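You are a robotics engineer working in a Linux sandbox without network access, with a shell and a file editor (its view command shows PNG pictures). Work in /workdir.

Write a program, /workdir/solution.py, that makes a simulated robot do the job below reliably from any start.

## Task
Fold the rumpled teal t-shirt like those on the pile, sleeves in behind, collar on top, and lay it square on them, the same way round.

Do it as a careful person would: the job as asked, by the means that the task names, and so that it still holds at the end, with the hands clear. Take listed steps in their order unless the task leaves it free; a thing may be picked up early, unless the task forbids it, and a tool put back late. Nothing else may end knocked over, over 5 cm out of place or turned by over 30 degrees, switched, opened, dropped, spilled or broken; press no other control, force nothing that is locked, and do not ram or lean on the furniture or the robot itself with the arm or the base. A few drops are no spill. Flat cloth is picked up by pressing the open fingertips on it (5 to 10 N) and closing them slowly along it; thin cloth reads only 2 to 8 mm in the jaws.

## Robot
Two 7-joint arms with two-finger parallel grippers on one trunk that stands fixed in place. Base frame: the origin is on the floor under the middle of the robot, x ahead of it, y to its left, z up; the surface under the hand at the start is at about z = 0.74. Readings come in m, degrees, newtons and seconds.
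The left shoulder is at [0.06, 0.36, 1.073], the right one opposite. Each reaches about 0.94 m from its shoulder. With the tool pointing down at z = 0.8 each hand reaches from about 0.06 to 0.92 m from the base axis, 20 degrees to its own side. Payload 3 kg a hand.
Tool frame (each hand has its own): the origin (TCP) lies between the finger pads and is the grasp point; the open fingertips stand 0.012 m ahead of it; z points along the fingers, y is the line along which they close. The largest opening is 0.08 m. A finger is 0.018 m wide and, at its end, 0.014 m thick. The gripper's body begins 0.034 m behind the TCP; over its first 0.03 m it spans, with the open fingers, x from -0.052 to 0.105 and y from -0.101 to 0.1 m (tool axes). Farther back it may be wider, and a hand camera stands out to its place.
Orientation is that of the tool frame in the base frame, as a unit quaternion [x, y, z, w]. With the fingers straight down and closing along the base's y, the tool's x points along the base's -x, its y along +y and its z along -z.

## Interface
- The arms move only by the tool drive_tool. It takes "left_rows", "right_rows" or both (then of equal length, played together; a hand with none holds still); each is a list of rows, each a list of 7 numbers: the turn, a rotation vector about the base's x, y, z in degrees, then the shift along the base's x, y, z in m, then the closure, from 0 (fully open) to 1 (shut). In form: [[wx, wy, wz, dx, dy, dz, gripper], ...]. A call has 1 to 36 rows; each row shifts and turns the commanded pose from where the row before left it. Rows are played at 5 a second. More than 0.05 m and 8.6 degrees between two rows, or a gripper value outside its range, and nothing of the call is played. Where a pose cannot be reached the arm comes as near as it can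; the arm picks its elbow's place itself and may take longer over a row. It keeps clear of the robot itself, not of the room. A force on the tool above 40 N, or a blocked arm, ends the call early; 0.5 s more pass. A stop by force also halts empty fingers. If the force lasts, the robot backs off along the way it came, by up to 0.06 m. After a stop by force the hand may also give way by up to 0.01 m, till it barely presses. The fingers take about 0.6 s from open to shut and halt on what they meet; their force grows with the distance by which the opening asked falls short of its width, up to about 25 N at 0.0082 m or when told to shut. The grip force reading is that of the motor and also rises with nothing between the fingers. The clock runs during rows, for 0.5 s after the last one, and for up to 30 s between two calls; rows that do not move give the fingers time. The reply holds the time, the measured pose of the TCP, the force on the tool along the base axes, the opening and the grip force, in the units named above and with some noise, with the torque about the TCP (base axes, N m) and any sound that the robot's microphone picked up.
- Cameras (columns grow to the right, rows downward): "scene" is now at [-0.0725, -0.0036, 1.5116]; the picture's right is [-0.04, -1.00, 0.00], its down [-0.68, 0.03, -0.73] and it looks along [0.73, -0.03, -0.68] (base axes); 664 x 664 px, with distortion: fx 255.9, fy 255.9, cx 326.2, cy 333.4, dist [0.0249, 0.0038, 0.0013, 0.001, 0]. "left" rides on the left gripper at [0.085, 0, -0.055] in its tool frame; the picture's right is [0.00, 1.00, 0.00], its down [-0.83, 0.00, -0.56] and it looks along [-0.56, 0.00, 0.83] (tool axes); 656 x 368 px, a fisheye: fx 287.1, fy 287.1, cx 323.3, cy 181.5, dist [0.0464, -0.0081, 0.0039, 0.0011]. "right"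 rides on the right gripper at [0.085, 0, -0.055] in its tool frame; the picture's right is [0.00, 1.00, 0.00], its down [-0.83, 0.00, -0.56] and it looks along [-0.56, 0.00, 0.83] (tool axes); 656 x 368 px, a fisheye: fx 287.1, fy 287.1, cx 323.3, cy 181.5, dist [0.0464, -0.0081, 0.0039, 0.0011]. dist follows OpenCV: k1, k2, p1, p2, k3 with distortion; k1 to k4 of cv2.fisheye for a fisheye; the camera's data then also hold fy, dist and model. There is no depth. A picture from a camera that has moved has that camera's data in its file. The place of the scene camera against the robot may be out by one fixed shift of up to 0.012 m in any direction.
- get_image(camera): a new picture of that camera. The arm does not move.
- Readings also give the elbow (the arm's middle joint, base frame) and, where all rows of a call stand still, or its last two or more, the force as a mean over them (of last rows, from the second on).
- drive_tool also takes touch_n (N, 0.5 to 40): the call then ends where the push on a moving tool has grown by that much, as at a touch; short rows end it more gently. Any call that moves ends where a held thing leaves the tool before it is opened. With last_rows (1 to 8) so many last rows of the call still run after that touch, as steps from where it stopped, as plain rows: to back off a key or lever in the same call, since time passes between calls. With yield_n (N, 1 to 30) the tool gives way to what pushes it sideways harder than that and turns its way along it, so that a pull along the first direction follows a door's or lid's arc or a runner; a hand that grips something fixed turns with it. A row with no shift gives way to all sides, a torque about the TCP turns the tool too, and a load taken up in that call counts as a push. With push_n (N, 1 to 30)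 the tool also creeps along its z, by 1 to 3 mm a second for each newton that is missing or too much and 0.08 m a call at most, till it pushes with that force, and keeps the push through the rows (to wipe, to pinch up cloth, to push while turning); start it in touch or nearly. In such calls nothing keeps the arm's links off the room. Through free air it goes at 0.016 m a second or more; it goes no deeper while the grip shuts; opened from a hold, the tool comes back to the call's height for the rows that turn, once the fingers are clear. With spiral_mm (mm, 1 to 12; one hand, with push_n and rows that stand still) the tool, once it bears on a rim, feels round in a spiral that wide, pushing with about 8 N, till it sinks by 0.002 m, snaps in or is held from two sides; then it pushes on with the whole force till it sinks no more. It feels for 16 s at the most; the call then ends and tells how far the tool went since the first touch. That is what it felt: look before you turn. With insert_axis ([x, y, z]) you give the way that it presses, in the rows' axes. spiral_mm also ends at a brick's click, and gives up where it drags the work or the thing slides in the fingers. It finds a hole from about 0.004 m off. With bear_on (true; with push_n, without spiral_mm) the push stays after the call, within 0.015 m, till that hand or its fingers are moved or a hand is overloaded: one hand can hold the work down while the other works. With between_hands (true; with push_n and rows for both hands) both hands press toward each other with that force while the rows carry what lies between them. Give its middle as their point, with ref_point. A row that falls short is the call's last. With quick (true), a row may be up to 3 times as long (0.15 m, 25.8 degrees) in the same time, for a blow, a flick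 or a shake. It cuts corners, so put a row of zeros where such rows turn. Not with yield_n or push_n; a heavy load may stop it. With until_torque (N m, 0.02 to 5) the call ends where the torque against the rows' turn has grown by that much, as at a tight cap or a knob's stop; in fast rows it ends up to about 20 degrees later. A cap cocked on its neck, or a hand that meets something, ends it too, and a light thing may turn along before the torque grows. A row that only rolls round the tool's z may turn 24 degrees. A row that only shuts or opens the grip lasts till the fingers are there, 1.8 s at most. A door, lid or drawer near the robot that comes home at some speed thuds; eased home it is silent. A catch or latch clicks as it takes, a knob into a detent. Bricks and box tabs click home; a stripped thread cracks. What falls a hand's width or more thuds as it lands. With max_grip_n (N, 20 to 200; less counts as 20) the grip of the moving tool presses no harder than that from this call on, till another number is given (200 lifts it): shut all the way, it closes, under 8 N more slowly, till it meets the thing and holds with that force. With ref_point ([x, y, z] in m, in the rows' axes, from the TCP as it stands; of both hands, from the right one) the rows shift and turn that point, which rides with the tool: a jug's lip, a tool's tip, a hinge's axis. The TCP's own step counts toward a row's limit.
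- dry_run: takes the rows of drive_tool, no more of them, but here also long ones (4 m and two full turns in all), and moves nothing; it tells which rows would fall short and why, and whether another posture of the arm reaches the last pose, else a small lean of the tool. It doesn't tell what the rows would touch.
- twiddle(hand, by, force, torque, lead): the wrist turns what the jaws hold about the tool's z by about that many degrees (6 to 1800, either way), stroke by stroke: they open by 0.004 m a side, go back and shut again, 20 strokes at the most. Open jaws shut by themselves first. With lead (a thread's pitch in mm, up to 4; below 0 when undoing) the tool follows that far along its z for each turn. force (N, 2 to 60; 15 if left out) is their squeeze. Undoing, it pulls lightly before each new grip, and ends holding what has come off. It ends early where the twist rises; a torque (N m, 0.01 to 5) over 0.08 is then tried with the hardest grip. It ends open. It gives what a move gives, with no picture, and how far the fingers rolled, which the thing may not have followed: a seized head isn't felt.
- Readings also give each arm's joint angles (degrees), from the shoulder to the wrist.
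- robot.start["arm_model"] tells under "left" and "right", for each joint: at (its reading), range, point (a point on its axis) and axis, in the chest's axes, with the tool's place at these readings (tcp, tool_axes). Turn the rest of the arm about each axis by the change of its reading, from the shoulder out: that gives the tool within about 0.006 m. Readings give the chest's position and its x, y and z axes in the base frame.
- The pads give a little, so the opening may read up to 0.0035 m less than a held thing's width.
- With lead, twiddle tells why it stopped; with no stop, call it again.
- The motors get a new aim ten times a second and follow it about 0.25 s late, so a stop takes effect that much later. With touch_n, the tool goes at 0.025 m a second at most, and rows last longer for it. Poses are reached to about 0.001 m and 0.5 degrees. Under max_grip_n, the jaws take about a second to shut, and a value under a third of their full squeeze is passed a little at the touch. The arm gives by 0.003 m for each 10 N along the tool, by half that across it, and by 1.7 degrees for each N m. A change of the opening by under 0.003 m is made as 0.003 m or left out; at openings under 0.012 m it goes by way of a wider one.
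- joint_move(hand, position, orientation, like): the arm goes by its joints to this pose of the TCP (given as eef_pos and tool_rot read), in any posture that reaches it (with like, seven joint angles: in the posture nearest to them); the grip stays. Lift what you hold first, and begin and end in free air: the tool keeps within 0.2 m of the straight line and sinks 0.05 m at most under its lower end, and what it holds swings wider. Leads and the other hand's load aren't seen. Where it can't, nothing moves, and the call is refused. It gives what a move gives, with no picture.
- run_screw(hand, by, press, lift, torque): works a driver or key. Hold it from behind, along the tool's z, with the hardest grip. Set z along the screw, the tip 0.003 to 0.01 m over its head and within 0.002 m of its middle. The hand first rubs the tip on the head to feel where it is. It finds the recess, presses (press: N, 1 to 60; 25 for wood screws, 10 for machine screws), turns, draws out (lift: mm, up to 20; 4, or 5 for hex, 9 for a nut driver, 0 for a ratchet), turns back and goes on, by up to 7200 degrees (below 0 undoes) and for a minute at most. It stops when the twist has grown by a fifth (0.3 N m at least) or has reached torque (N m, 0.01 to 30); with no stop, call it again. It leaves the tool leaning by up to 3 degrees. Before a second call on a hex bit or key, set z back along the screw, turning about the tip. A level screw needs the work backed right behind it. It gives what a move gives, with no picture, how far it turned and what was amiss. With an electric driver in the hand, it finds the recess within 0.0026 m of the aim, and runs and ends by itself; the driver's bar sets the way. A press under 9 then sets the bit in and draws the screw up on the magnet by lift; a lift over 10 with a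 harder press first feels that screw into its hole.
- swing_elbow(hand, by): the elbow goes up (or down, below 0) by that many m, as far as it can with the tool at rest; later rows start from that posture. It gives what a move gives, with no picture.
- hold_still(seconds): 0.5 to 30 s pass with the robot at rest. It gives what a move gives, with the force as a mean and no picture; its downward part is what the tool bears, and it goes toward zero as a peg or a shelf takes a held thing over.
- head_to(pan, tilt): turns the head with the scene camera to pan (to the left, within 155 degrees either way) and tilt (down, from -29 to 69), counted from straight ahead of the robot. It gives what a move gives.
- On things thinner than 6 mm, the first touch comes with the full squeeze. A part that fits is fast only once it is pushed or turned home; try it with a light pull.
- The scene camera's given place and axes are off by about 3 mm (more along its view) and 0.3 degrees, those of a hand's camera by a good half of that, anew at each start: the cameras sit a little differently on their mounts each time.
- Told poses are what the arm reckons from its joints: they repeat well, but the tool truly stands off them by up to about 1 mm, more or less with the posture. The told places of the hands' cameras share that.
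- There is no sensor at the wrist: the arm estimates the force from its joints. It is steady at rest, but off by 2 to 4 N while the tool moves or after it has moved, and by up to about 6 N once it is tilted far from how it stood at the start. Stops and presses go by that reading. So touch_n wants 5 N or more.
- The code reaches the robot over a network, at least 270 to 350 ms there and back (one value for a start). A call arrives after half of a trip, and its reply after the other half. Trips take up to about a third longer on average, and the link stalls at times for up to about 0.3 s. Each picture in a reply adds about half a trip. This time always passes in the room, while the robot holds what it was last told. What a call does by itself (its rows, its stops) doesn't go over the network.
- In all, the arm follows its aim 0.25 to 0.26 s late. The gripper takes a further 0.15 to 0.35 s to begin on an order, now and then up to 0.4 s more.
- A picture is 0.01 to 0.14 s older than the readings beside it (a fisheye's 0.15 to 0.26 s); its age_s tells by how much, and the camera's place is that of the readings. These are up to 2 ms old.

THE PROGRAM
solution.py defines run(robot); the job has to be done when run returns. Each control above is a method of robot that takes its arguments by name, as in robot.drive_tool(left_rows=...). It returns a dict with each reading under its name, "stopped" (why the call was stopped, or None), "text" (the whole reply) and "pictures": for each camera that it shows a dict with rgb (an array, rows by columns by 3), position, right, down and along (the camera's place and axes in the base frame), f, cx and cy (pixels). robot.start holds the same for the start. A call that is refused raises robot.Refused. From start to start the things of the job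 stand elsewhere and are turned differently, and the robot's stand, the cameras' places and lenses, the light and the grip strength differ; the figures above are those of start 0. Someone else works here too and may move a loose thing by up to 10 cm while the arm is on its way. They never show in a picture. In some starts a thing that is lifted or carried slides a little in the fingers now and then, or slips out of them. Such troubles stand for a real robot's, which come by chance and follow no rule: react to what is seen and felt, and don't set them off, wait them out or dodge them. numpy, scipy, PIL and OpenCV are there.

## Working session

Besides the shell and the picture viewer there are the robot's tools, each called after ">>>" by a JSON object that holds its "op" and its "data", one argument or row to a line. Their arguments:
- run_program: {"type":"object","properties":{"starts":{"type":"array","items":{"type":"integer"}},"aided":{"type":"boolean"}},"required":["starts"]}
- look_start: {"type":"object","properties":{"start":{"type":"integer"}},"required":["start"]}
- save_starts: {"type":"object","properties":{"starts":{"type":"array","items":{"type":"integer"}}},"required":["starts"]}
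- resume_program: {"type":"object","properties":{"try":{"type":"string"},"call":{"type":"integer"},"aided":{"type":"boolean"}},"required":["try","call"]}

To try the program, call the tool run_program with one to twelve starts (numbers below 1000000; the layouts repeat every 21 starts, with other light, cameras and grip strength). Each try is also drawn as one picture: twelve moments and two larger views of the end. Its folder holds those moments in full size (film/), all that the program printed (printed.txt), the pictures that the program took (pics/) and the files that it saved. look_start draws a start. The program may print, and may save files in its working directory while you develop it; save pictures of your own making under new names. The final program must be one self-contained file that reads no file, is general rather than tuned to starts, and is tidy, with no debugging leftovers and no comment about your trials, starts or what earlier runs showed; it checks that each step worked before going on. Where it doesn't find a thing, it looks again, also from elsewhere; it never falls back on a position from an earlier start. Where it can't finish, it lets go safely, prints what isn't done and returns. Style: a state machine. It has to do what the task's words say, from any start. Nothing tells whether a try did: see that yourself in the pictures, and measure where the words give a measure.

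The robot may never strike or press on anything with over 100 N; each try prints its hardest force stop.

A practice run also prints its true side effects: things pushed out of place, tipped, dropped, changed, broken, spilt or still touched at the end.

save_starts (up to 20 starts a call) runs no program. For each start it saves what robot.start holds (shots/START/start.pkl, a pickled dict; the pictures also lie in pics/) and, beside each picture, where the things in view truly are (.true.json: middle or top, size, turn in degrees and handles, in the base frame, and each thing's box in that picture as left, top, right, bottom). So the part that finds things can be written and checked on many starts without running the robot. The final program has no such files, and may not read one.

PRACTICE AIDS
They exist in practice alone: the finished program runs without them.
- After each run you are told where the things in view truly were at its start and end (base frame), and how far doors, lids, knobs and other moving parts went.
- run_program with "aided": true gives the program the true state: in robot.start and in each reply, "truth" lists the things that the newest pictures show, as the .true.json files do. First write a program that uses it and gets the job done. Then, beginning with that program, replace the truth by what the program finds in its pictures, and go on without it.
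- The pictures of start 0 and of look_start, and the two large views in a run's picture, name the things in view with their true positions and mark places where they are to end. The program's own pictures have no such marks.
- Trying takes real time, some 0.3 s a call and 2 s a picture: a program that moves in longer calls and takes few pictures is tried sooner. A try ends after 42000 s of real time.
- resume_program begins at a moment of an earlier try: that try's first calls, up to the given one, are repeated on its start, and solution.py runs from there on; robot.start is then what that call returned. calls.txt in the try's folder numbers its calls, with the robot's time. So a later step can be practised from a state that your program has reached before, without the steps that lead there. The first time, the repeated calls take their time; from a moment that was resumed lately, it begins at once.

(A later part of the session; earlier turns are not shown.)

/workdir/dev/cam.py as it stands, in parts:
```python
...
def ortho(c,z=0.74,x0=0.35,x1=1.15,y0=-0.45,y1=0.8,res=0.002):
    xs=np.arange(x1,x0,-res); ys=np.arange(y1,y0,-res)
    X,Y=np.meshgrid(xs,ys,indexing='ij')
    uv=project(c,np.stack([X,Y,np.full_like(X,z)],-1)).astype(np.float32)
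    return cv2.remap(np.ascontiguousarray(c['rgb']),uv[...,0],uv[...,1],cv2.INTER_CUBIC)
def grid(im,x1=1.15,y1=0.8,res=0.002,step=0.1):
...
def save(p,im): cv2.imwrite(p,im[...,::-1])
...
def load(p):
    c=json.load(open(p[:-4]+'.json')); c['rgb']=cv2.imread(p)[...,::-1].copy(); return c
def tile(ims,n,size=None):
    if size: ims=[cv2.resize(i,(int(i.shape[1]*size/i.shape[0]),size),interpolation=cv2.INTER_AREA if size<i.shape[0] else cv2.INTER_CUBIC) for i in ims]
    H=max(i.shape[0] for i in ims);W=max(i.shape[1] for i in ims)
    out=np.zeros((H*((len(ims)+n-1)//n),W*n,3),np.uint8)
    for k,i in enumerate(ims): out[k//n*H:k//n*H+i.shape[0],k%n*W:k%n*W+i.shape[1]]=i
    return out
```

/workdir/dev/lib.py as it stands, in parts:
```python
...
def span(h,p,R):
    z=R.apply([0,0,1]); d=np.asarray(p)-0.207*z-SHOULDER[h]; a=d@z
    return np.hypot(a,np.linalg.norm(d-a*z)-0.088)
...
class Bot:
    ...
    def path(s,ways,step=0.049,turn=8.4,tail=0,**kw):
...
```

>>> {"op": "run_program", "data": {
  "starts": [0,1,2,3,4,5,6,7,8,9,10,11],
  "aided": true
}}

```text
start 0: the program crashed; ended at 40 s after 11 calls; force stops 1, the hardest at 44 N; side effects: arcade door leaf is still touched; school tee is still touched; picture: runs/005_start0/film.png
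truly, at the start (base frame, m): teal school t-shirt middle [0.711, 0.084, 0.766], its own corners (two of the hem, then the upper outer ends) [[0.727, 0.074, 0.741], [0.704, 0.137, 0.741], [0.689, 0.176, 0.745], [0.763, 0.0, 0.741]], the middle of its top edge [0.731, 0.197, 0.741], 24% lying open; suede brush middle [0.583, -0.375, 0.76], turned 0.0 degrees; folded school t-shirt middle [0.801, 0.487, 0.771], turned -89.0 degrees; folded school t-shirt middle [0.799, 0.49, 0.75], turned -91.0 degrees; dubbin pot middle [0.533, -0.47, 0.762], turned -80.0 degrees
truly, at the end (base frame, m): teal school t-shirt middle [0.693, 0.229, 1.045], its own corners (two of the hem, then the upper outer ends) [[0.68, 0.195, 1.206], [0.617, 0.206, 1.09], [0.625, 0.212, 0.87], [0.703, 0.162, 0.925]], the middle of its top edge [0.72, 0.263, 0.888], 12% lying open; folded school t-shirt middle [0.801, 0.487, 0.771], turned -89.0 degrees; folded school t-shirt middle [0.799, 0.49, 0.75], turned -91.0 degrees; arcade door middle [0.101, 0.606, 0.999], turned to -0.0 degrees (shut 0.0, open 100.0)
truly, parts that move: small brown carton left bottom flap turns from 90 (shut) to 0 (open) degrees: 0 at the start, 0 to 0 on the way, 0 at the end; small brown carton left wall turns from 90 (shut) to 0 (open) degrees: 2 at the start, 2 to 2 on the way, 2 at the end; small brown carton front bottom flap turns from 90 (shut) to 0 (open) degrees: 0 at the start, 0 to 0 on the way, 0 at the end; arcade door turns from 0 (shut) to 100 (open) degrees: -0 at the start, -0 to -0 on the way, -0 at the end
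Traceback (most recent call last):
  File "solution.py", line 190, in run
    if pinch(b,{B:(p,d,s*80)},OP,N,DZ): break
       ~~~~~^^^^^^^^^^^^^^^^^^^^^^^^^^
  File "solution.py", line 149, in pinch
    R=tool(*r); ways[h]=[([*p,above+0.04],R,g0),([*p,above],)]
TypeError: <run_path>.tool() argument after * must be an iterable, not NoneType

start 1: the program crashed; ended at 32 s after 11 calls; force stops 1, the hardest at 70 N; side effects: school tee is still touched; picture: runs/005_start1/film.png
truly, at the start (base frame, m): teal school t-shirt middle [0.69, 0.098, 0.766], its own corners (two of the hem, then the upper outer ends) [[0.703, 0.085, 0.741], [0.696, 0.151, 0.741], [0.691, 0.193, 0.745], [0.72, 0.004, 0.741]], the middle of its top edge [0.737, 0.203, 0.741], 24% lying open; suede brush middle [0.533, -0.325, 0.76], turned 0.0 degrees; dubbin pot middle [0.483, -0.42, 0.762], turned -80.0 degrees; bootlace box middle [0.583, -0.42, 0.755], turned -5.0 degrees; label feeder middle [0.744, -0.39, 0.777], turned -90.0 degrees
truly, at the end (base frame, m): teal school t-shirt middle [0.644, 0.274, 1.056], its own corners (two of the hem, then the upper outer ends) [[0.645, 0.24, 1.221], [0.599, 0.237, 0.986], [0.59, 0.344, 0.845], [0.7, 0.237, 1.019]], the middle of its top edge [0.674, 0.261, 0.932], 13% lying open; folded school t-shirt middle [0.751, 0.537, 0.771], turned -89.0 degrees; folded school t-shirt middle [0.749, 0.54, 0.75], turned -91.0 degrees
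truly, parts that move: small brown carton left bottom flap turns from 90 (shut) to 0 (open) degrees: 0 at the start, 0 to 0 on the way, 0 at the end; small brown carton left wall turns from 90 (shut) to 0 (open) degrees: 2 at the start, 2 to 2 on the way, 2 at the end; small brown carton left top flap turns from 90 (shut) to 0 (open) degrees: 0 at the start, 0 to 0 on the way, 0 at the end; small brown carton front bottom flap turns from 90 (shut) to 0 (open) degrees: 0 at the start, 0 to 0 on the way, 0 at the end
Traceback (most recent call last):
  File "solution.py", line 190, in run
    if pinch(b,{B:(p,d,s*80)},OP,N,DZ): break
       ~~~~~^^^^^^^^^^^^^^^^^^^^^^^^^^
  File "solution.py", line 149, in pinch
    R=tool(*r); ways[h]=[([*p,above+0.04],R,g0),([*p,above],)]
TypeError: <run_path>.tool() argument after * must be an iterable, not NoneType

start 2: the program crashed; ended at 36 s after 11 calls; force stops 1, the hardest at 54 N; side effects: school tee is still touched; picture: runs/005_start2/film.png
truly, at the start (base frame, m): teal school t-shirt middle [0.709, -0.014, 0.766], its own corners (two of the hem, then the upper outer ends) [[0.724, -0.025, 0.741], [0.707, 0.04, 0.741], [0.695, 0.08, 0.745], [0.753, -0.102, 0.741]], the middle of its top edge [0.739, 0.097, 0.741], 24% lying open; suede brush middle [0.533, -0.425, 0.76], turned 0.0 degrees; folded school t-shirt middle [0.751, 0.437, 0.771], turned -89.0 degrees; label feeder middle [0.744, -0.49, 0.777], turned -90.0 degrees; folded school t-shirt middle [0.749, 0.44, 0.75], turned -91.0 degrees; bootlace box middle [0.583, -0.52, 0.755], turned -5.0 degrees
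truly, at the end (base frame, m): teal school t-shirt middle [0.647, 0.156, 1.033], its own corners (two of the hem, then the upper outer ends) [[0.634, 0.141, 0.842], [0.664, 0.186, 0.812], [0.67, 0.102, 0.954], [0.643, 0.145, 1.058]], the middle of its top edge [0.62, 0.126, 1.206], 12% lying open; folded school t-shirt middle [0.751, 0.437, 0.771], turned -89.0 degrees; folded school t-shirt middle [0.749, 0.44, 0.75], turned -91.0 degrees
truly, parts that move: small brown carton left bottom flap turns from 90 (shut) to 0 (open) degrees: 0 at the start, 0 to 0 on the way, 0 at the end; small brown carton left wall turns from 90 (shut) to 0 (open) degrees: 2 at the start, 2 to 2 on the way, 2 at the end; small brown carton left top flap turns from 90 (shut) to 0 (open) degrees: 0 at the start, 0 to 0 on the way, 0 at the end
Traceback (most recent call last):
  File "solution.py", line 190, in run
    if pinch(b,{B:(p,d,s*80)},OP,N,DZ): break
       ~~~~~^^^^^^^^^^^^^^^^^^^^^^^^^^
  File "solution.py", line 149, in pinch
    R=tool(*r); ways[h]=[([*p,above+0.04],R,g0),([*p,above],)]
TypeError: <run_path>.tool() argument after * must be an iterable, not NoneType

start 3: the program crashed; ended at 39 s after 11 calls; force stops 1, the hardest at 44 N; side effects: school tee is still touched; picture: runs/005_start3/film.png
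truly, at the start (base frame, m): teal school t-shirt middle [0.695, 0.164, 0.766], its own corners (two of the hem, then the upper outer ends) [[0.714, 0.165, 0.741], [0.66, 0.204, 0.741], [0.625, 0.228, 0.745], [0.785, 0.124, 0.741]], the middle of its top edge [0.648, 0.269, 0.741], 24% lying open; suede brush middle [0.533, -0.325, 0.76], turned 0.0 degrees; dubbin pot middle [0.483, -0.42, 0.762], turned -80.0 degrees; folded school t-shirt middle [0.751, 0.537, 0.771], turned -89.0 degrees; bootlace box middle [0.583, -0.42, 0.755], turned -5.0 degrees; folded school t-shirt middle [0.749, 0.54, 0.75], turned -91.0 degrees; label feeder middle [0.744, -0.39, 0.777], turned -90.0 degrees
truly, at the end (base frame, m): teal school t-shirt middle [0.647, 0.266, 1.05], its own corners (two of the hem, then the upper outer ends) [[0.643, 0.271, 0.852], [0.647, 0.336, 0.832], [0.69, 0.195, 0.991], [0.677, 0.232, 1.075]], the middle of its top edge [0.636, 0.238, 1.222], 12% lying open; folded school t-shirt middle [0.751, 0.537, 0.771], turned -89.0 degrees; folded school t-shirt middle [0.749, 0.54, 0.75], turned -91.0 degrees
truly, parts that move: small brown carton left bottom flap turns from 90 (shut) to 0 (open) degrees: 0 at the start, 0 to 0 on the way, 0 at the end; small brown carton left wall turns from 90 (shut) to 0 (open) degrees: 2 at the start, 2 to 2 on the way, 2 at the end; small brown carton left top flap turns from 90 (shut) to 0 (open) degrees: 0 at the start, 0 to 0 on the way, 0 at the end; small brown carton front bottom flap turns from 90 (shut) to 0 (open) degrees: 0 at the start, 0 to 0 on the way, 0 at the end
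Traceback (most recent call last):
  File "solution.py", line 190, in run
    if pinch(b,{B:(p,d,s*80)},OP,N,DZ): break
       ~~~~~^^^^^^^^^^^^^^^^^^^^^^^^^^
  File "solution.py", line 149, in pinch
    R=tool(*r); ways[h]=[([*p,above+0.04],R,g0),([*p,above],)]
TypeError: <run_path>.tool() argument after * must be an iterable, not NoneType

start 4: the program crashed; ended at 38 s after 11 calls; force stops 1, the hardest at 43 N; side effects: school tee is still touched; picture: runs/005_start4/film.png
truly, at the start (base frame, m): teal school t-shirt middle [0.669, 0.072, 0.766], its own corners (two of the hem, then the upper outer ends) [[0.683, 0.059, 0.741], [0.675, 0.125, 0.741], [0.669, 0.167, 0.745], [0.701, -0.021, 0.741]], the middle of its top edge [0.714, 0.178, 0.741], 24% lying open; suede brush middle [0.533, -0.325, 0.76], turned 0.0 degrees; label feeder middle [0.744, -0.39, 0.777], turned -90.0 degrees; bootlace box middle [0.583, -0.42, 0.755], turned -5.0 degrees; dubbin pot middle [0.483, -0.42, 0.762], turned -80.0 degrees
truly, at the end (base frame, m): teal school t-shirt middle [0.638, 0.265, 0.987], its own corners (two of the hem, then the upper outer ends) [[0.616, 0.297, 0.918], [0.582, 0.293, 0.759], [0.686, 0.255, 0.792], [0.623, 0.23, 1.204]], the middle of its top edge [0.656, 0.225, 1.018], 13% lying open; folded school t-shirt middle [0.751, 0.537, 0.771], turned -89.0 degrees; folded school t-shirt middle [0.749, 0.54, 0.75], turned -91.0 degrees
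truly, parts that move: small brown carton left bottom flap turns from 90 (shut) to 0 (open) degrees: 0 at the start, 0 to 0 on the way, 0 at the end; small brown carton left wall turns from 90 (shut) to 0 (open) degrees: 2 at the start, 2 to 2 on the way, 2 at the end; small brown carton left top flap turns from 90 (shut) to 0 (open) degrees: 0 at the start, 0 to 0 on the way, 0 at the end
Traceback (most recent call last):
  File "solution.py", line 190, in run
    if pinch(b,{B:(p,d,s*80)},OP,N,DZ): break
       ~~~~~^^^^^^^^^^^^^^^^^^^^^^^^^^
  File "solution.py", line 149, in pinch
    R=tool(*r); ways[h]=[([*p,above+0.04],R,g0),([*p,above],)]
TypeError: <run_path>.tool() argument after * must be an iterable, not NoneType

start 5: the program crashed; ended at 34 s after 11 calls; force stops 1, the hardest at 44 N; side effects: school tee is still touched; picture: runs/005_start5/film.png
truly, at the start (base frame, m): teal school t-shirt middle [0.658, 0.116, 0.766], its own corners (two of the hem, then the upper outer ends) [[0.676, 0.11, 0.741], [0.64, 0.166, 0.741], [0.616, 0.201, 0.745], [0.727, 0.045, 0.741]], the middle of its top edge [0.653, 0.231, 0.741], 24% lying open; folded school t-shirt middle [0.751, 0.487, 0.771], turned -89.0 degrees; suede brush middle [0.533, -0.375, 0.76], turned 0.0 degrees; folded school t-shirt middle [0.749, 0.49, 0.75], turned -91.0 degrees; dubbin pot middle [0.483, -0.47, 0.762], turned -80.0 degrees; bootlace box middle [0.583, -0.47, 0.755], turned -5.0 degrees; label feeder middle [0.744, -0.44, 0.777], turned -90.0 degrees
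truly, at the end (base frame, m): teal school t-shirt middle [0.635, 0.228, 0.971], its own corners (two of the hem, then the upper outer ends) [[0.678, 0.147, 0.772], [0.597, 0.308, 0.918], [0.623, 0.178, 1.207], [0.583, 0.251, 0.769]], the middle of its top edge [0.631, 0.166, 0.997], 10% lying open; folded school t-shirt middle [0.751, 0.487, 0.771], turned -89.0 degrees; folded school t-shirt middle [0.749, 0.49, 0.75], turned -91.0 degrees
truly, parts that move: small brown carton left bottom flap turns from 90 (shut) to 0 (open) degrees: 0 at the start, 0 to 0 on the way, 0 at the end; small brown carton left wall turns from 90 (shut) to 0 (open) degrees: 2 at the start, 2 to 2 on the way, 2 at the end; small brown carton left top flap turns from 90 (shut) to 0 (open) degrees: 0 at the start, 0 to 0 on the way, 0 at the end; small brown carton front bottom flap turns from 90 (shut) to 0 (open) degrees: 0 at the start, 0 to 0 on the way, 0 at the end
Traceback (most recent call last):
  File "solution.py", line 190, in run
    if pinch(b,{B:(p,d,s*80)},OP,N,DZ): break
       ~~~~~^^^^^^^^^^^^^^^^^^^^^^^^^^
  File "solution.py", line 149, in pinch
    R=tool(*r); ways[h]=[([*p,above+0.04],R,g0),([*p,above],)]
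TypeError: <run_path>.tool() argument after * must be an iterable, not NoneType

start 6: the program crashed; ended at 42 s after 11 calls; force stops 1, the hardest at 66 N; side effects: school tee is still touched; picture: runs/005_start6/film.png
truly, at the start (base frame, m): teal school t-shirt middle [0.727, 0.164, 0.766], its own corners (two of the hem, then the upper outer ends) [[0.744, 0.157, 0.741], [0.714, 0.216, 0.741], [0.695, 0.254, 0.745], [0.788, 0.087, 0.741]], the middle of its top edge [0.734, 0.279, 0.741], 24% lying open; suede brush middle [0.583, -0.325, 0.76], turned 0.0 degrees; label feeder middle [0.794, -0.39, 0.777], turned -90.0 degrees; bootlace box middle [0.633, -0.42, 0.755], turned -5.0 degrees; folded school t-shirt middle [0.801, 0.537, 0.771], turned -89.0 degrees; dubbin pot middle [0.533, -0.42, 0.762], turned -80.0 degrees
truly, at the end (base frame, m): teal school t-shirt middle [0.679, 0.275, 1.018], its own corners (two of the hem, then the upper outer ends) [[0.707, 0.269, 0.798], [0.761, 0.251, 0.968], [0.682, 0.242, 1.23], [0.63, 0.253, 0.811]], the middle of its top edge [0.747, 0.253, 1.033], 10% lying open; folded school t-shirt middle [0.801, 0.537, 0.771], turned -89.0 degrees; folded school t-shirt middle [0.799, 0.54, 0.75], turned -91.0 degrees; arcade door middle [0.101, 0.656, 0.999], turned to -0.0 degrees (shut 0.0, open 100.0)
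truly, parts that move: small brown carton left bottom flap turns from 90 (shut) to 0 (open) degrees: 0 at the start, 0 to 0 on the way, 0 at the end; small brown carton left wall turns from 90 (shut) to 0 (open) degrees: 2 at the start, 2 to 2 on the way, 2 at the end; small brown carton front bottom flap turns from 90 (shut) to 0 (open) degrees: 0 at the start, 0 to 0 on the way, 0 at the end; arcade door turns from 0 (shut) to 100 (open) degrees: -0 at the start, -0 to -0 on the way, -0 at the end
Traceback (most recent call last):
  File "solution.py", line 190, in run
    if pinch(b,{B:(p,d,s*80)},OP,N,DZ): break
       ~~~~~^^^^^^^^^^^^^^^^^^^^^^^^^^
  File "solution.py", line 149, in pinch
    R=tool(*r); ways[h]=[([*p,above+0.04],R,g0),([*p,above],)]
TypeError: <run_path>.tool() argument after * must be an iterable, not NoneType

start 7: the program crashed; ended at 25 s after 8 calls; force stops 0; side effects: arcade door leaf is still touched; school tee is still touched; picture: runs/005_start7/film.png
truly, at the start (base frame, m): teal school t-shirt middle [0.712, -0.005, 0.766], its own corners (two of the hem, then the upper outer ends) [[0.73, -0.011, 0.741], [0.693, 0.045, 0.741], [0.669, 0.08, 0.745], [0.782, -0.075, 0.741]], the middle of its top edge [0.705, 0.11, 0.741], 24% lying open; suede brush middle [0.583, -0.425, 0.76], turned 0.0 degrees; folded school t-shirt middle [0.801, 0.437, 0.771], turned -89.0 degrees; dubbin pot middle [0.533, -0.52, 0.762], turned -80.0 degrees; bootlace box middle [0.633, -0.52, 0.755], turned -5.0 degrees; folded school t-shirt middle [0.799, 0.44, 0.75], turned -91.0 degrees; label feeder middle [0.794, -0.49, 0.777], turned -90.0 degrees
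truly, at the end (base frame, m): teal school t-shirt middle [0.73, 0.068, 0.886], its own corners (two of the hem, then the upper outer ends) [[0.801, 0.04, 0.821], [0.692, 0.046, 0.741], [0.683, 0.111, 0.743], [0.739, 0.048, 1.081]], the middle of its top edge [0.782, 0.067, 0.892], 12% lying open; folded school t-shirt middle [0.801, 0.437, 0.771], turned -89.0 degrees; folded school t-shirt middle [0.799, 0.44, 0.75], turned -91.0 degrees; arcade door middle [0.101, 0.556, 0.999], turned to -0.0 degrees (shut 0.0, open 100.0)
truly, parts that move: small brown carton left bottom flap turns from 90 (shut) to 0 (open) degrees: 0 at the start, 0 to 0 on the way, 0 at the end; small brown carton left wall turns from 90 (shut) to 0 (open) degrees: 2 at the start, 2 to 2 on the way, 2 at the end; small brown carton front bottom flap turns from 90 (shut) to 0 (open) degrees: 0 at the start, 0 to 0 on the way, 0 at the end; arcade door turns from 0 (shut) to 100 (open) degrees: 0 at the start, 0 to 0 on the way, -0 at the end
Traceback (most recent call last):
  File "solution.py", line 190, in run
    if pinch(b,{B:(p,d,s*80)},OP,N,DZ): break
       ~~~~~^^^^^^^^^^^^^^^^^^^^^^^^^^
  File "solution.py", line 149, in pinch
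    R=tool(*r); ways[h]=[([*p,above+0.04],R,g0),([*p,above],)]
TypeError: <run_path>.tool() argument after * must be an iterable, not NoneType

start 8: the program crashed; ended at 28 s after 8 calls; force stops 1, the hardest at 42 N; side effects: school tee is still touched; picture: runs/005_start8/film.png
truly, at the start (base frame, m): teal school t-shirt middle [0.687, -0.037, 0.766], its own corners (two of the hem, then the upper outer ends) [[0.703, -0.047, 0.741], [0.679, 0.016, 0.741], [0.663, 0.055, 0.745], [0.74, -0.12, 0.741]], the middle of its top edge [0.704, 0.076, 0.741], 24% lying open; suede brush middle [0.533, -0.425, 0.76], turned 0.0 degrees; folded school t-shirt middle [0.751, 0.437, 0.771], turned -89.0 degrees; folded school t-shirt middle [0.749, 0.44, 0.75], turned -91.0 degrees; bootlace box middle [0.583, -0.52, 0.755], turned -5.0 degrees; dubbin pot middle [0.483, -0.52, 0.762], turned -80.0 degrees; label feeder middle [0.744, -0.49, 0.777], turned -90.0 degrees
truly, at the end (base frame, m): teal school t-shirt middle [0.664, 0.098, 0.951], its own corners (two of the hem, then the upper outer ends) [[0.691, 0.031, 0.9], [0.578, 0.094, 0.742], [0.684, 0.115, 0.741], [0.668, 0.088, 1.153]], the middle of its top edge [0.695, 0.051, 0.953], 13% lying open; folded school t-shirt middle [0.751, 0.437, 0.771], turned -89.0 degrees; folded school t-shirt middle [0.749, 0.44, 0.75], turned -91.0 degrees
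truly, parts that move: small brown carton left bottom flap turns from 90 (shut) to 0 (open) degrees: 0 at the start, 0 to 0 on the way, 0 at the end; small brown carton left wall turns from 90 (shut) to 0 (open) degrees: 2 at the start, 2 to 2 on the way, 2 at the end; small brown carton left top flap turns from 90 (shut) to 0 (open) degrees: 0 at the start, 0 to 0 on the way, 0 at the end
Traceback (most recent call last):
  File "solution.py", line 190, in run
    if pinch(b,{B:(p,d,s*80)},OP,N,DZ): break
       ~~~~~^^^^^^^^^^^^^^^^^^^^^^^^^^
  File "solution.py", line 149, in pinch
    R=tool(*r); ways[h]=[([*p,above+0.04],R,g0),([*p,above],)]
TypeError: <run_path>.tool() argument after * must be an iterable, not NoneType

start 9: the program crashed; ended at 24 s after 8 calls; force stops 1, the hardest at 40 N; side effects: school tee is still touched; picture: runs/005_start9/film.png
truly, at the start (base frame, m): teal school t-shirt middle [0.655, 0.017, 0.766], its own corners (two of the hem, then the upper outer ends) [[0.673, 0.013, 0.741], [0.631, 0.065, 0.741], [0.604, 0.097, 0.745], [0.731, -0.046, 0.741]], the middle of its top edge [0.637, 0.131, 0.741], 24% lying open; folded school t-shirt middle [0.751, 0.437, 0.771], turned -89.0 degrees; suede brush middle [0.533, -0.425, 0.76], turned 0.0 degrees; folded school t-shirt middle [0.749, 0.44, 0.75], turned -91.0 degrees; dubbin pot middle [0.483, -0.52, 0.762], turned -80.0 degrees; bootlace box middle [0.583, -0.52, 0.755], turned -5.0 degrees
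truly, at the end (base frame, m): teal school t-shirt middle [0.645, 0.071, 0.931], its own corners (two of the hem, then the upper outer ends) [[0.72, 0.093, 0.886], [0.604, 0.015, 0.742], [0.602, 0.11, 0.741], [0.657, 0.07, 1.132]], the middle of its top edge [0.676, 0.094, 0.929], 12% lying open; folded school t-shirt middle [0.751, 0.437, 0.771], turned -89.0 degrees; folded school t-shirt middle [0.749, 0.44, 0.75], turned -91.0 degrees
truly, parts that move: small brown carton left bottom flap turns from 90 (shut) to 0 (open) degrees: 0 at the start, 0 to 0 on the way, 0 at the end; small brown carton left wall turns from 90 (shut) to 0 (open) degrees: 2 at the start, 2 to 2 on the way, 2 at the end; small brown carton left top flap turns from 90 (shut) to 0 (open) degrees: 0 at the start, 0 to 0 on the way, 0 at the end
Traceback (most recent call last):
  File "solution.py", line 190, in run
    if pinch(b,{B:(p,d,s*80)},OP,N,DZ): break
       ~~~~~^^^^^^^^^^^^^^^^^^^^^^^^^^
  File "solution.py", line 149, in pinch
    R=tool(*r); ways[h]=[([*p,above+0.04],R,g0),([*p,above],)]
TypeError: <run_path>.tool() argument after * must be an iterable, not NoneType

start 10: the program crashed; ended at 24 s after 8 calls; force stops 0; side effects: arcade door leaf is still touched; school tee is still touched; picture: runs/005_start10/film.png
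truly, at the start (base frame, m): teal school t-shirt middle [0.711, -0.034, 0.766], its own corners (two of the hem, then the upper outer ends) [[0.726, -0.045, 0.741], [0.711, 0.02, 0.741], [0.7, 0.061, 0.745], [0.753, -0.123, 0.741]], the middle of its top edge [0.744, 0.076, 0.741], 24% lying open; suede brush middle [0.583, -0.425, 0.76], turned 0.0 degrees; label feeder middle [0.794, -0.49, 0.777], turned -90.0 degrees; bootlace box middle [0.633, -0.52, 0.755], turned -5.0 degrees; dubbin pot middle [0.533, -0.52, 0.762], turned -80.0 degrees
truly, at the end (base frame, m): teal school t-shirt middle [0.71, 0.065, 0.932], its own corners (two of the hem, then the upper outer ends) [[0.775, 0.047, 0.748], [0.688, 0.064, 0.742], [0.687, 0.112, 0.852], [0.748, 0.099, 0.921]], the middle of its top edge [0.73, 0.097, 1.029], 11% lying open; folded school t-shirt middle [0.801, 0.437, 0.771], turned -89.0 degrees; folded school t-shirt middle [0.799, 0.44, 0.75], turned -91.0 degrees; arcade door middle [0.101, 0.556, 0.999], turned to -0.0 degrees (shut 0.0, open 100.0)
truly, parts that move: small brown carton left bottom flap turns from 90 (shut) to 0 (open) degrees: 0 at the start, 0 to 0 on the way, 0 at the end; small brown carton left wall turns from 90 (shut) to 0 (open) degrees: 2 at the start, 2 to 2 on the way, 2 at the end; small brown carton front bottom flap turns from 90 (shut) to 0 (open) degrees: 0 at the start, 0 to 0 on the way, 0 at the end; arcade door turns from 0 (shut) to 100 (open) degrees: 0 at the start, 0 to 0 on the way, -0 at the end
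Traceback (most recent call last):
  File "solution.py", line 190, in run
    if pinch(b,{B:(p,d,s*80)},OP,N,DZ): break
       ~~~~~^^^^^^^^^^^^^^^^^^^^^^^^^^
  File "solution.py", line 149, in pinch
    R=tool(*r); ways[h]=[([*p,above+0.04],R,g0),([*p,above],)]
TypeError: <run_path>.tool() argument after * must be an iterable, not NoneType

start 11: the program ran to its end; ended at 118 s after 31 calls; force stops 0; side effects: none; picture: runs/005_start11/film.png
truly, at the start (base frame, m): teal school t-shirt middle [0.703, 0.033, 0.766], its own corners (two of the hem, then the upper outer ends) [[0.718, 0.022, 0.741], [0.703, 0.087, 0.741], [0.693, 0.128, 0.745], [0.744, -0.057, 0.741]], the middle of its top edge [0.737, 0.143, 0.741], 24% lying open; suede brush middle [0.583, -0.425, 0.76], turned 0.0 degrees; label feeder middle [0.794, -0.49, 0.777], turned -90.0 degrees; bootlace box middle [0.633, -0.52, 0.755], turned -5.0 degrees; dubbin pot middle [0.533, -0.52, 0.762], turned -80.0 degrees
truly, at the end (base frame, m): teal school t-shirt middle [0.77, -0.022, 0.745], its own corners (two of the hem, then the upper outer ends) [[0.751, -0.239, 0.742], [0.776, -0.137, 0.756], [0.951, 0.162, 0.743], [0.539, -0.04, 0.707]], the middle of its top edge [0.69, 0.146, 0.742], 75% lying open; suede brush middle [0.583, -0.425, 0.76], turned 0.0 degrees; dubbin pot middle [0.533, -0.52, 0.762], turned -80.0 degrees; bootlace box middle [0.633, -0.52, 0.755], turned -5.0 degrees; label feeder middle [0.794, -0.49, 0.777], turned -90.0 degrees; small brown carton left bottom flap middle [0.54, -0.695, 0.748], turned to 0.0 degrees (shut 90.0, open 0.0); small brown carton left wall middle [0.623, -0.695, 0.748], turned to 2.0 degrees (shut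 90.0, open 0.0); small brown carton front bottom flap middle [0.536, -0.73, 0.742], turned to 0.0 degrees (shut 90.0, open 0.0)
truly, parts that move: small brown carton left bottom flap turns from 90 (shut) to 0 (open) degrees: 0 at the start, 0 to 0 on the way, 0 at the end; small brown carton left wall turns from 90 (shut) to 0 (open) degrees: 2 at the start, 2 to 2 on the way, 2 at the end; small brown carton left top flap turns from 90 (shut) to 0 (open) degrees: 0 at the start, 0 to 0 on the way, 0 at the end; small brown carton front bottom flap turns from 90 (shut) to 0 (open) degrees: 0 at the start, 0 to 0 on the way, 0 at the end
```

```bash
cd /workdir; ls runs/005_start0; cat runs/005_start0/log.txt | cut -c1-220
```

```text
calls.txt
film
film.png
log.txt
p01_heap_left.json
p01_heap_left.png
p02_tip_right.json
p02_tip_right.png
p03_tip_left.json
p03_tip_left.png
pics
printed.txt
solution.py
lane 0 pile [0.801 0.487] 0.05 5 0.002
  pinch left [0.704 0.194] -79 (-79.48063619904136, 0)
above    c4 t=7.8 r=22 l[0.704,0.194,0.791] F[-1,0,1] w60.0 r[0.519,-0.313,1.0] F[0,1,0] w80.0 
shut     c5 t=19.2 r=411 l[0.705,0.193,0.755] F[1,-1,6] w4.2 r[0.519,-0.313,1.0] F[0,0,0] w80.0 
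laid     c6 t=26.3 r=661 l[0.68,0.358,0.797] F[1,1,0] w4.0 r[0.681,-0.133,1.029] F[0,-1,0] w80.0 
  length 0.337
  pinch right [0.695 0.025] 110 (109.63788765993135, 0)
above    c8 t=29.4 r=775 l[0.68,0.358,0.797] F[0,0,-1] w4.0 r[0.695,0.026,0.782] F[0,0,0] w50.0 
shut     c9 t=35.0 r=978 l[0.68,0.358,0.798] F[0,0,-1] w4.0 r[0.696,0.026,0.757] F[0,1,5] w4.6 
   MISS right 0.603 [ 0.681 -0.223  0.8  ]  [ 37.  32.   6.  62.  -2.  46. -32.]
   MISS left 0.274 [0.681 0.267 1.03 ]  [-30.  -8.  16. 140.   2.  47. -87.]
laid     c10 t=39.1 r=1086 l[0.512,0.479,0.992] F[0,-1,0] w80.0 r[0.68,0.185,1.244] F[-1,1,1] w4.4 stopped in row 16 (left hand): the force on the tool passed its limit at 44 N (the readings are from after the
  length 0.724
  pinch left [ 1.066 -0.177] 152 None
```

```bash
cd /workdir/dev
cat ../runs/005_start11/log.txt | cut -c1-190; grep -h stopped ../runs/005_start{1,7,8,9,10}/log.txt | cut -c1-260; grep -h shut ../runs/005_start*/log.txt | cut -c1-20 | tr '\n' ' '
python3 -c "
from cam import *
d='../runs/005_start11/'
ims=[]
for p in sorted(glob.glob(d+'p*.png')):
    c=load(p)
    if 'hang' in p: im=cv2.resize(c['rgb'][200:500,150:500],(525,450))
    elif 'scene' in p: continue
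    else: im=grid(ortho(c,0.745,0.4,1.075,-0.35,0.4375,0.0015),1.075,0.4375,0.0015)
    cv2.putText(im,os.path.basename(p),(40,30),0,0.5,(255,255,255),1); ims.append(im)
ims.append(cv2.resize(cv2.imread('../runs/005_start7/film/11_25s.png' if 0 else sorted(glob.glob('../runs/005_start7/film/*'))[-1])[...,::-1],(450,450)))
save('o.png',tile(ims,4))
"
```

```text
lane 11 pile [0.801 0.437] 0.06 4 0.003
  pinch left [0.758 0.112] -145 (-144.5161134699852, 0)
above    c4 t=10.4 r=63 l[0.758,0.111,0.791] F[-1,2,-1] w60.0 r[0.521,-0.362,1.0] F[-1,-2,-1] w80.1 
shut     c5 t=20.3 r=506 l[0.759,0.112,0.756] F[-1,1,8] w7.3 r[0.52,-0.362,1.0] F[0,-2,-1] w80.1 
laid     c6 t=27.9 r=767 l[0.68,0.307,0.796] F[1,2,1] w6.6 r[0.681,-0.185,1.03] F[-2,0,1] w80.1 
  length 0.335
  pinch right [ 0.699 -0.024] 98 (98.22071919152492, 0)
above    c8 t=31.4 r=875 l[0.68,0.306,0.796] F[1,1,2] w6.6 r[0.7,-0.023,0.78] F[-3,-2,0] w60.0 
shut     c9 t=45.5 r=1229 l[0.68,0.306,0.796] F[1,2,2] w6.6 r[0.7,-0.022,0.756] F[-2,-2,9] w6.1 
laid     c10 t=52.8 r=1379 l[0.68,0.218,1.03] F[1,0,-1] w80.1 r[0.68,-0.273,0.796] F[-1,1,0] w4.9 
  length 0.364
  pinch left [0.716 0.086] -102 (-102.32285683658642, 0)
above    c12 t=56.3 r=1447 l[0.717,0.085,0.78] F[0,1,2] w60.0 r[0.68,-0.272,0.796] F[0,-2,1] w4.9 
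shut     c13 t=66.0 r=1635 l[0.717,0.085,0.755] F[-1,1,8] w5.8 r[0.68,-0.272,0.796] F[1,-1,1] w4.9 
up       c14 t=70.2 r=1710 l[0.49,0.184,1.146] F[-1,2,-1] w4.1 r[0.491,-0.152,1.15] F[-2,0,2] w4.9 
   F0 [-0.9  1.9 -1. ]
   F0 [-1.6 -0.3  1.5]
taut     c15 t=72.8 r=1758 l[0.49,0.22,1.146] F[-1,-2,1] w4.1 r[0.491,-0.186,1.15] F[-3,0,1] w4.9 stopped in row 9 (left hand): the force on the tool changed by as much as was asked; the com
  L 0.334 0.406
dragged  c17 t=77.9 r=1875 l[0.86,0.214,0.776] F[0,-2,0] w4.1 r[0.86,-0.181,0.775] F[-3,4,1] w4.9 
look     c18 t=82.8 r=1929 l[0.681,0.019,1.098] F[-1,0,2] w80.1 r[0.52,-0.364,1.0] F[-1,-1,1] w80.1 
  area 0.06772
  wide 0.118
  pinch left [0.683 0.085] -15 (-14.724746047798334, 0)
  pinch right [ 0.883 -0.202] 98 (23.00334198682893, 20)
above    c21 t=87.4 r=1956 l[0.682,0.084,0.782] F[0,0,0] w60.0 r[0.883,-0.202,0.78] F[-1,0,3] w60.0 
touch    c22 t=89.6 r=1989 l[0.682,0.084,0.755] F[1,0,2] w60.0 r[0.883,-0.202,0.78] F[-2,-1,3] w60.0 stopped in row 7 (left hand): the force on the tool changed by as much as was asked; the 
touch    c23 t=91.6 r=2023 l[0.682,0.084,0.755] F[0,1,0] w60.0 r[0.884,-0.202,0.764] F[-4,1,3] w60.0 stopped in row 6 (right hand): the force on the tool changed by as much as was asked; the
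shut     c24 t=99.7 r=2165 l[0.683,0.084,0.755] F[1,1,5] w5.8 r[0.884,-0.202,0.762] F[-3,2,7] w5.4 
up       c25 t=104.0 r=2270 l[0.491,0.178,1.147] F[0,-1,-2] w5.4 r[0.491,-0.144,1.145] F[0,-1,2] w4.9 
   F0 [ 0.1 -1.3 -1.6]
   F0 [ 0.2 -0.7  1.6]
taut     c26 t=106.9 r=2325 l[0.491,0.218,1.147] F[-1,-4,-1] w5.6 r[0.491,-0.184,1.145] F[-3,1,2] w4.9 stopped in row 10 (right hand): the force on the tool changed by as much as was asked; 
  L 0.32 0.402
dragged  c28 t=112.0 r=2418 l[0.859,0.215,0.774] F[0,-1,0] w5.6 r[0.86,-0.18,0.775] F[-4,0,1] w5.1 
look     c29 t=116.8 r=2459 l[0.682,0.017,1.1] F[0,-1,0] w80.1 r[0.521,-0.363,1.0] F[-2,-4,-1] w79.6 
  area 0.10936
end      c31 t=116.8 r=2466 l[0.682,0.017,1.1] F[0,-1,0] w80.1 r[0.521,-0.363,1.0] F[-2,-4,-1] w79.6 
laid     c10 t=30.8 r=859 l[0.515,0.512,0.981] F[1,-3,-1] w80.0 r[0.635,0.232,1.23] F[0,-1,-2] w7.4 stopped in row 16 (left hand): the force on the tool passed its limit at 70 N (the readings are from after the
laid     c7 t=24.4 r=583 l[0.51,0.43,1.039] F[0,-1,1] w80.1 r[0.733,0.038,1.093] F[-4,0,-2] w6.5 stopped in row 13 (left hand): the arm was blocked; the commanded pose is now the measured one
laid     c7 t=26.8 r=601 l[0.51,0.426,1.034] F[1,-7,0] w80.0 r[0.669,0.066,1.159] F[0,-2,1] w4.9 stopped in row 15 (left hand): the force on the tool passed its limit at 42 N (the readings are from after the
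laid     c7 t=23.3 r=600 l[0.51,0.426,1.037] F[-1,0,-1] w80.1 r[0.667,0.085,1.154] F[-2,0,0] w4.5 stopped in row 15 (left hand): the force on the tool passed its limit at 40 N (the readings are from after the
laid     c7 t=23.1 r=623 l[0.51,0.43,1.044] F[0,1,0] w80.0 r[0.725,0.087,1.083] F[-2,0,2] w7.0 stopped in row 12 (left hand): the arm was blocked; the commanded pose is now the measured one
shut     c5 t=19.2 r shut     c9 t=35.0 r shut     c5 t=12.4 r shut     c9 t=26.9 r shut     c6 t=20.1 r shut     c5 t=20.3 r shut     c9 t=45.5 r shut     c13 t=66.0  shut     c24 t=99.7  shut     c5 t=17.4 r shut     c9 t=31.5 r shut     c5 t=17.1 r shut     c9 t=34.7 r shut     c5 t=12.7 r shut     c9 t=33.3 r shut     c5 t=14.6 r shut     c9 t=29.6 r shut     c5 t=17.6 r shut     c9 t=37.1 r shut     c6 t=21.1 r shut     c6 t=23.1 r shut     c6 t=19.4 r 
```

View /workdir/dev/o.png

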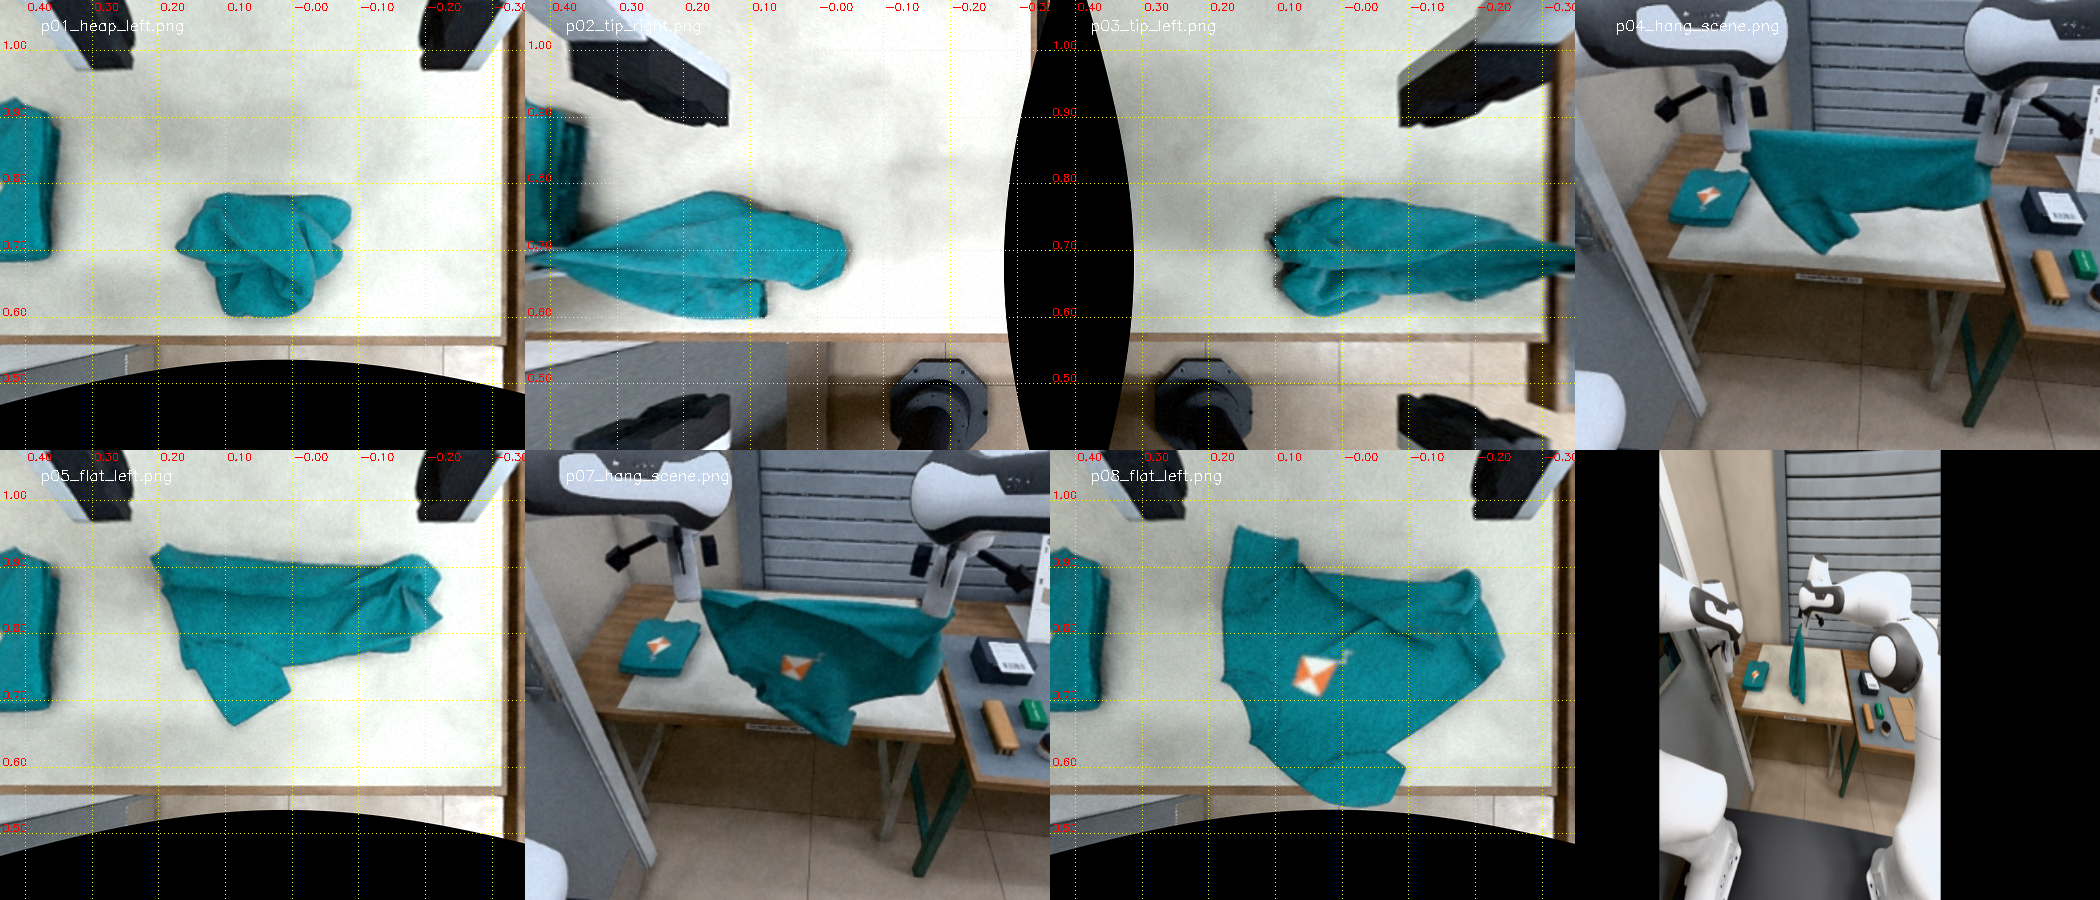

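```bash
cd /workdir/dev
python3 -c "
from cam import *
import pickle
ims=[]
for s,cam in [(7,'left'),(3,'left')]:
    d=pickle.load(open(f'../shots/{s}/start.pkl','rb'))
    ims.append(grid(ortho(d['pictures'][cam],0.0,0.2,1.2,0.1,0.95,0.002),1.2,0.95,0.002))
    ims.append(grid(ortho(d['pictures']['scene'],0.0,0.2,1.2,0.1,0.95,0.002),1.2,0.95,0.002))
save('o.png',tile(ims,4))
"
```

```text
(no output)
```

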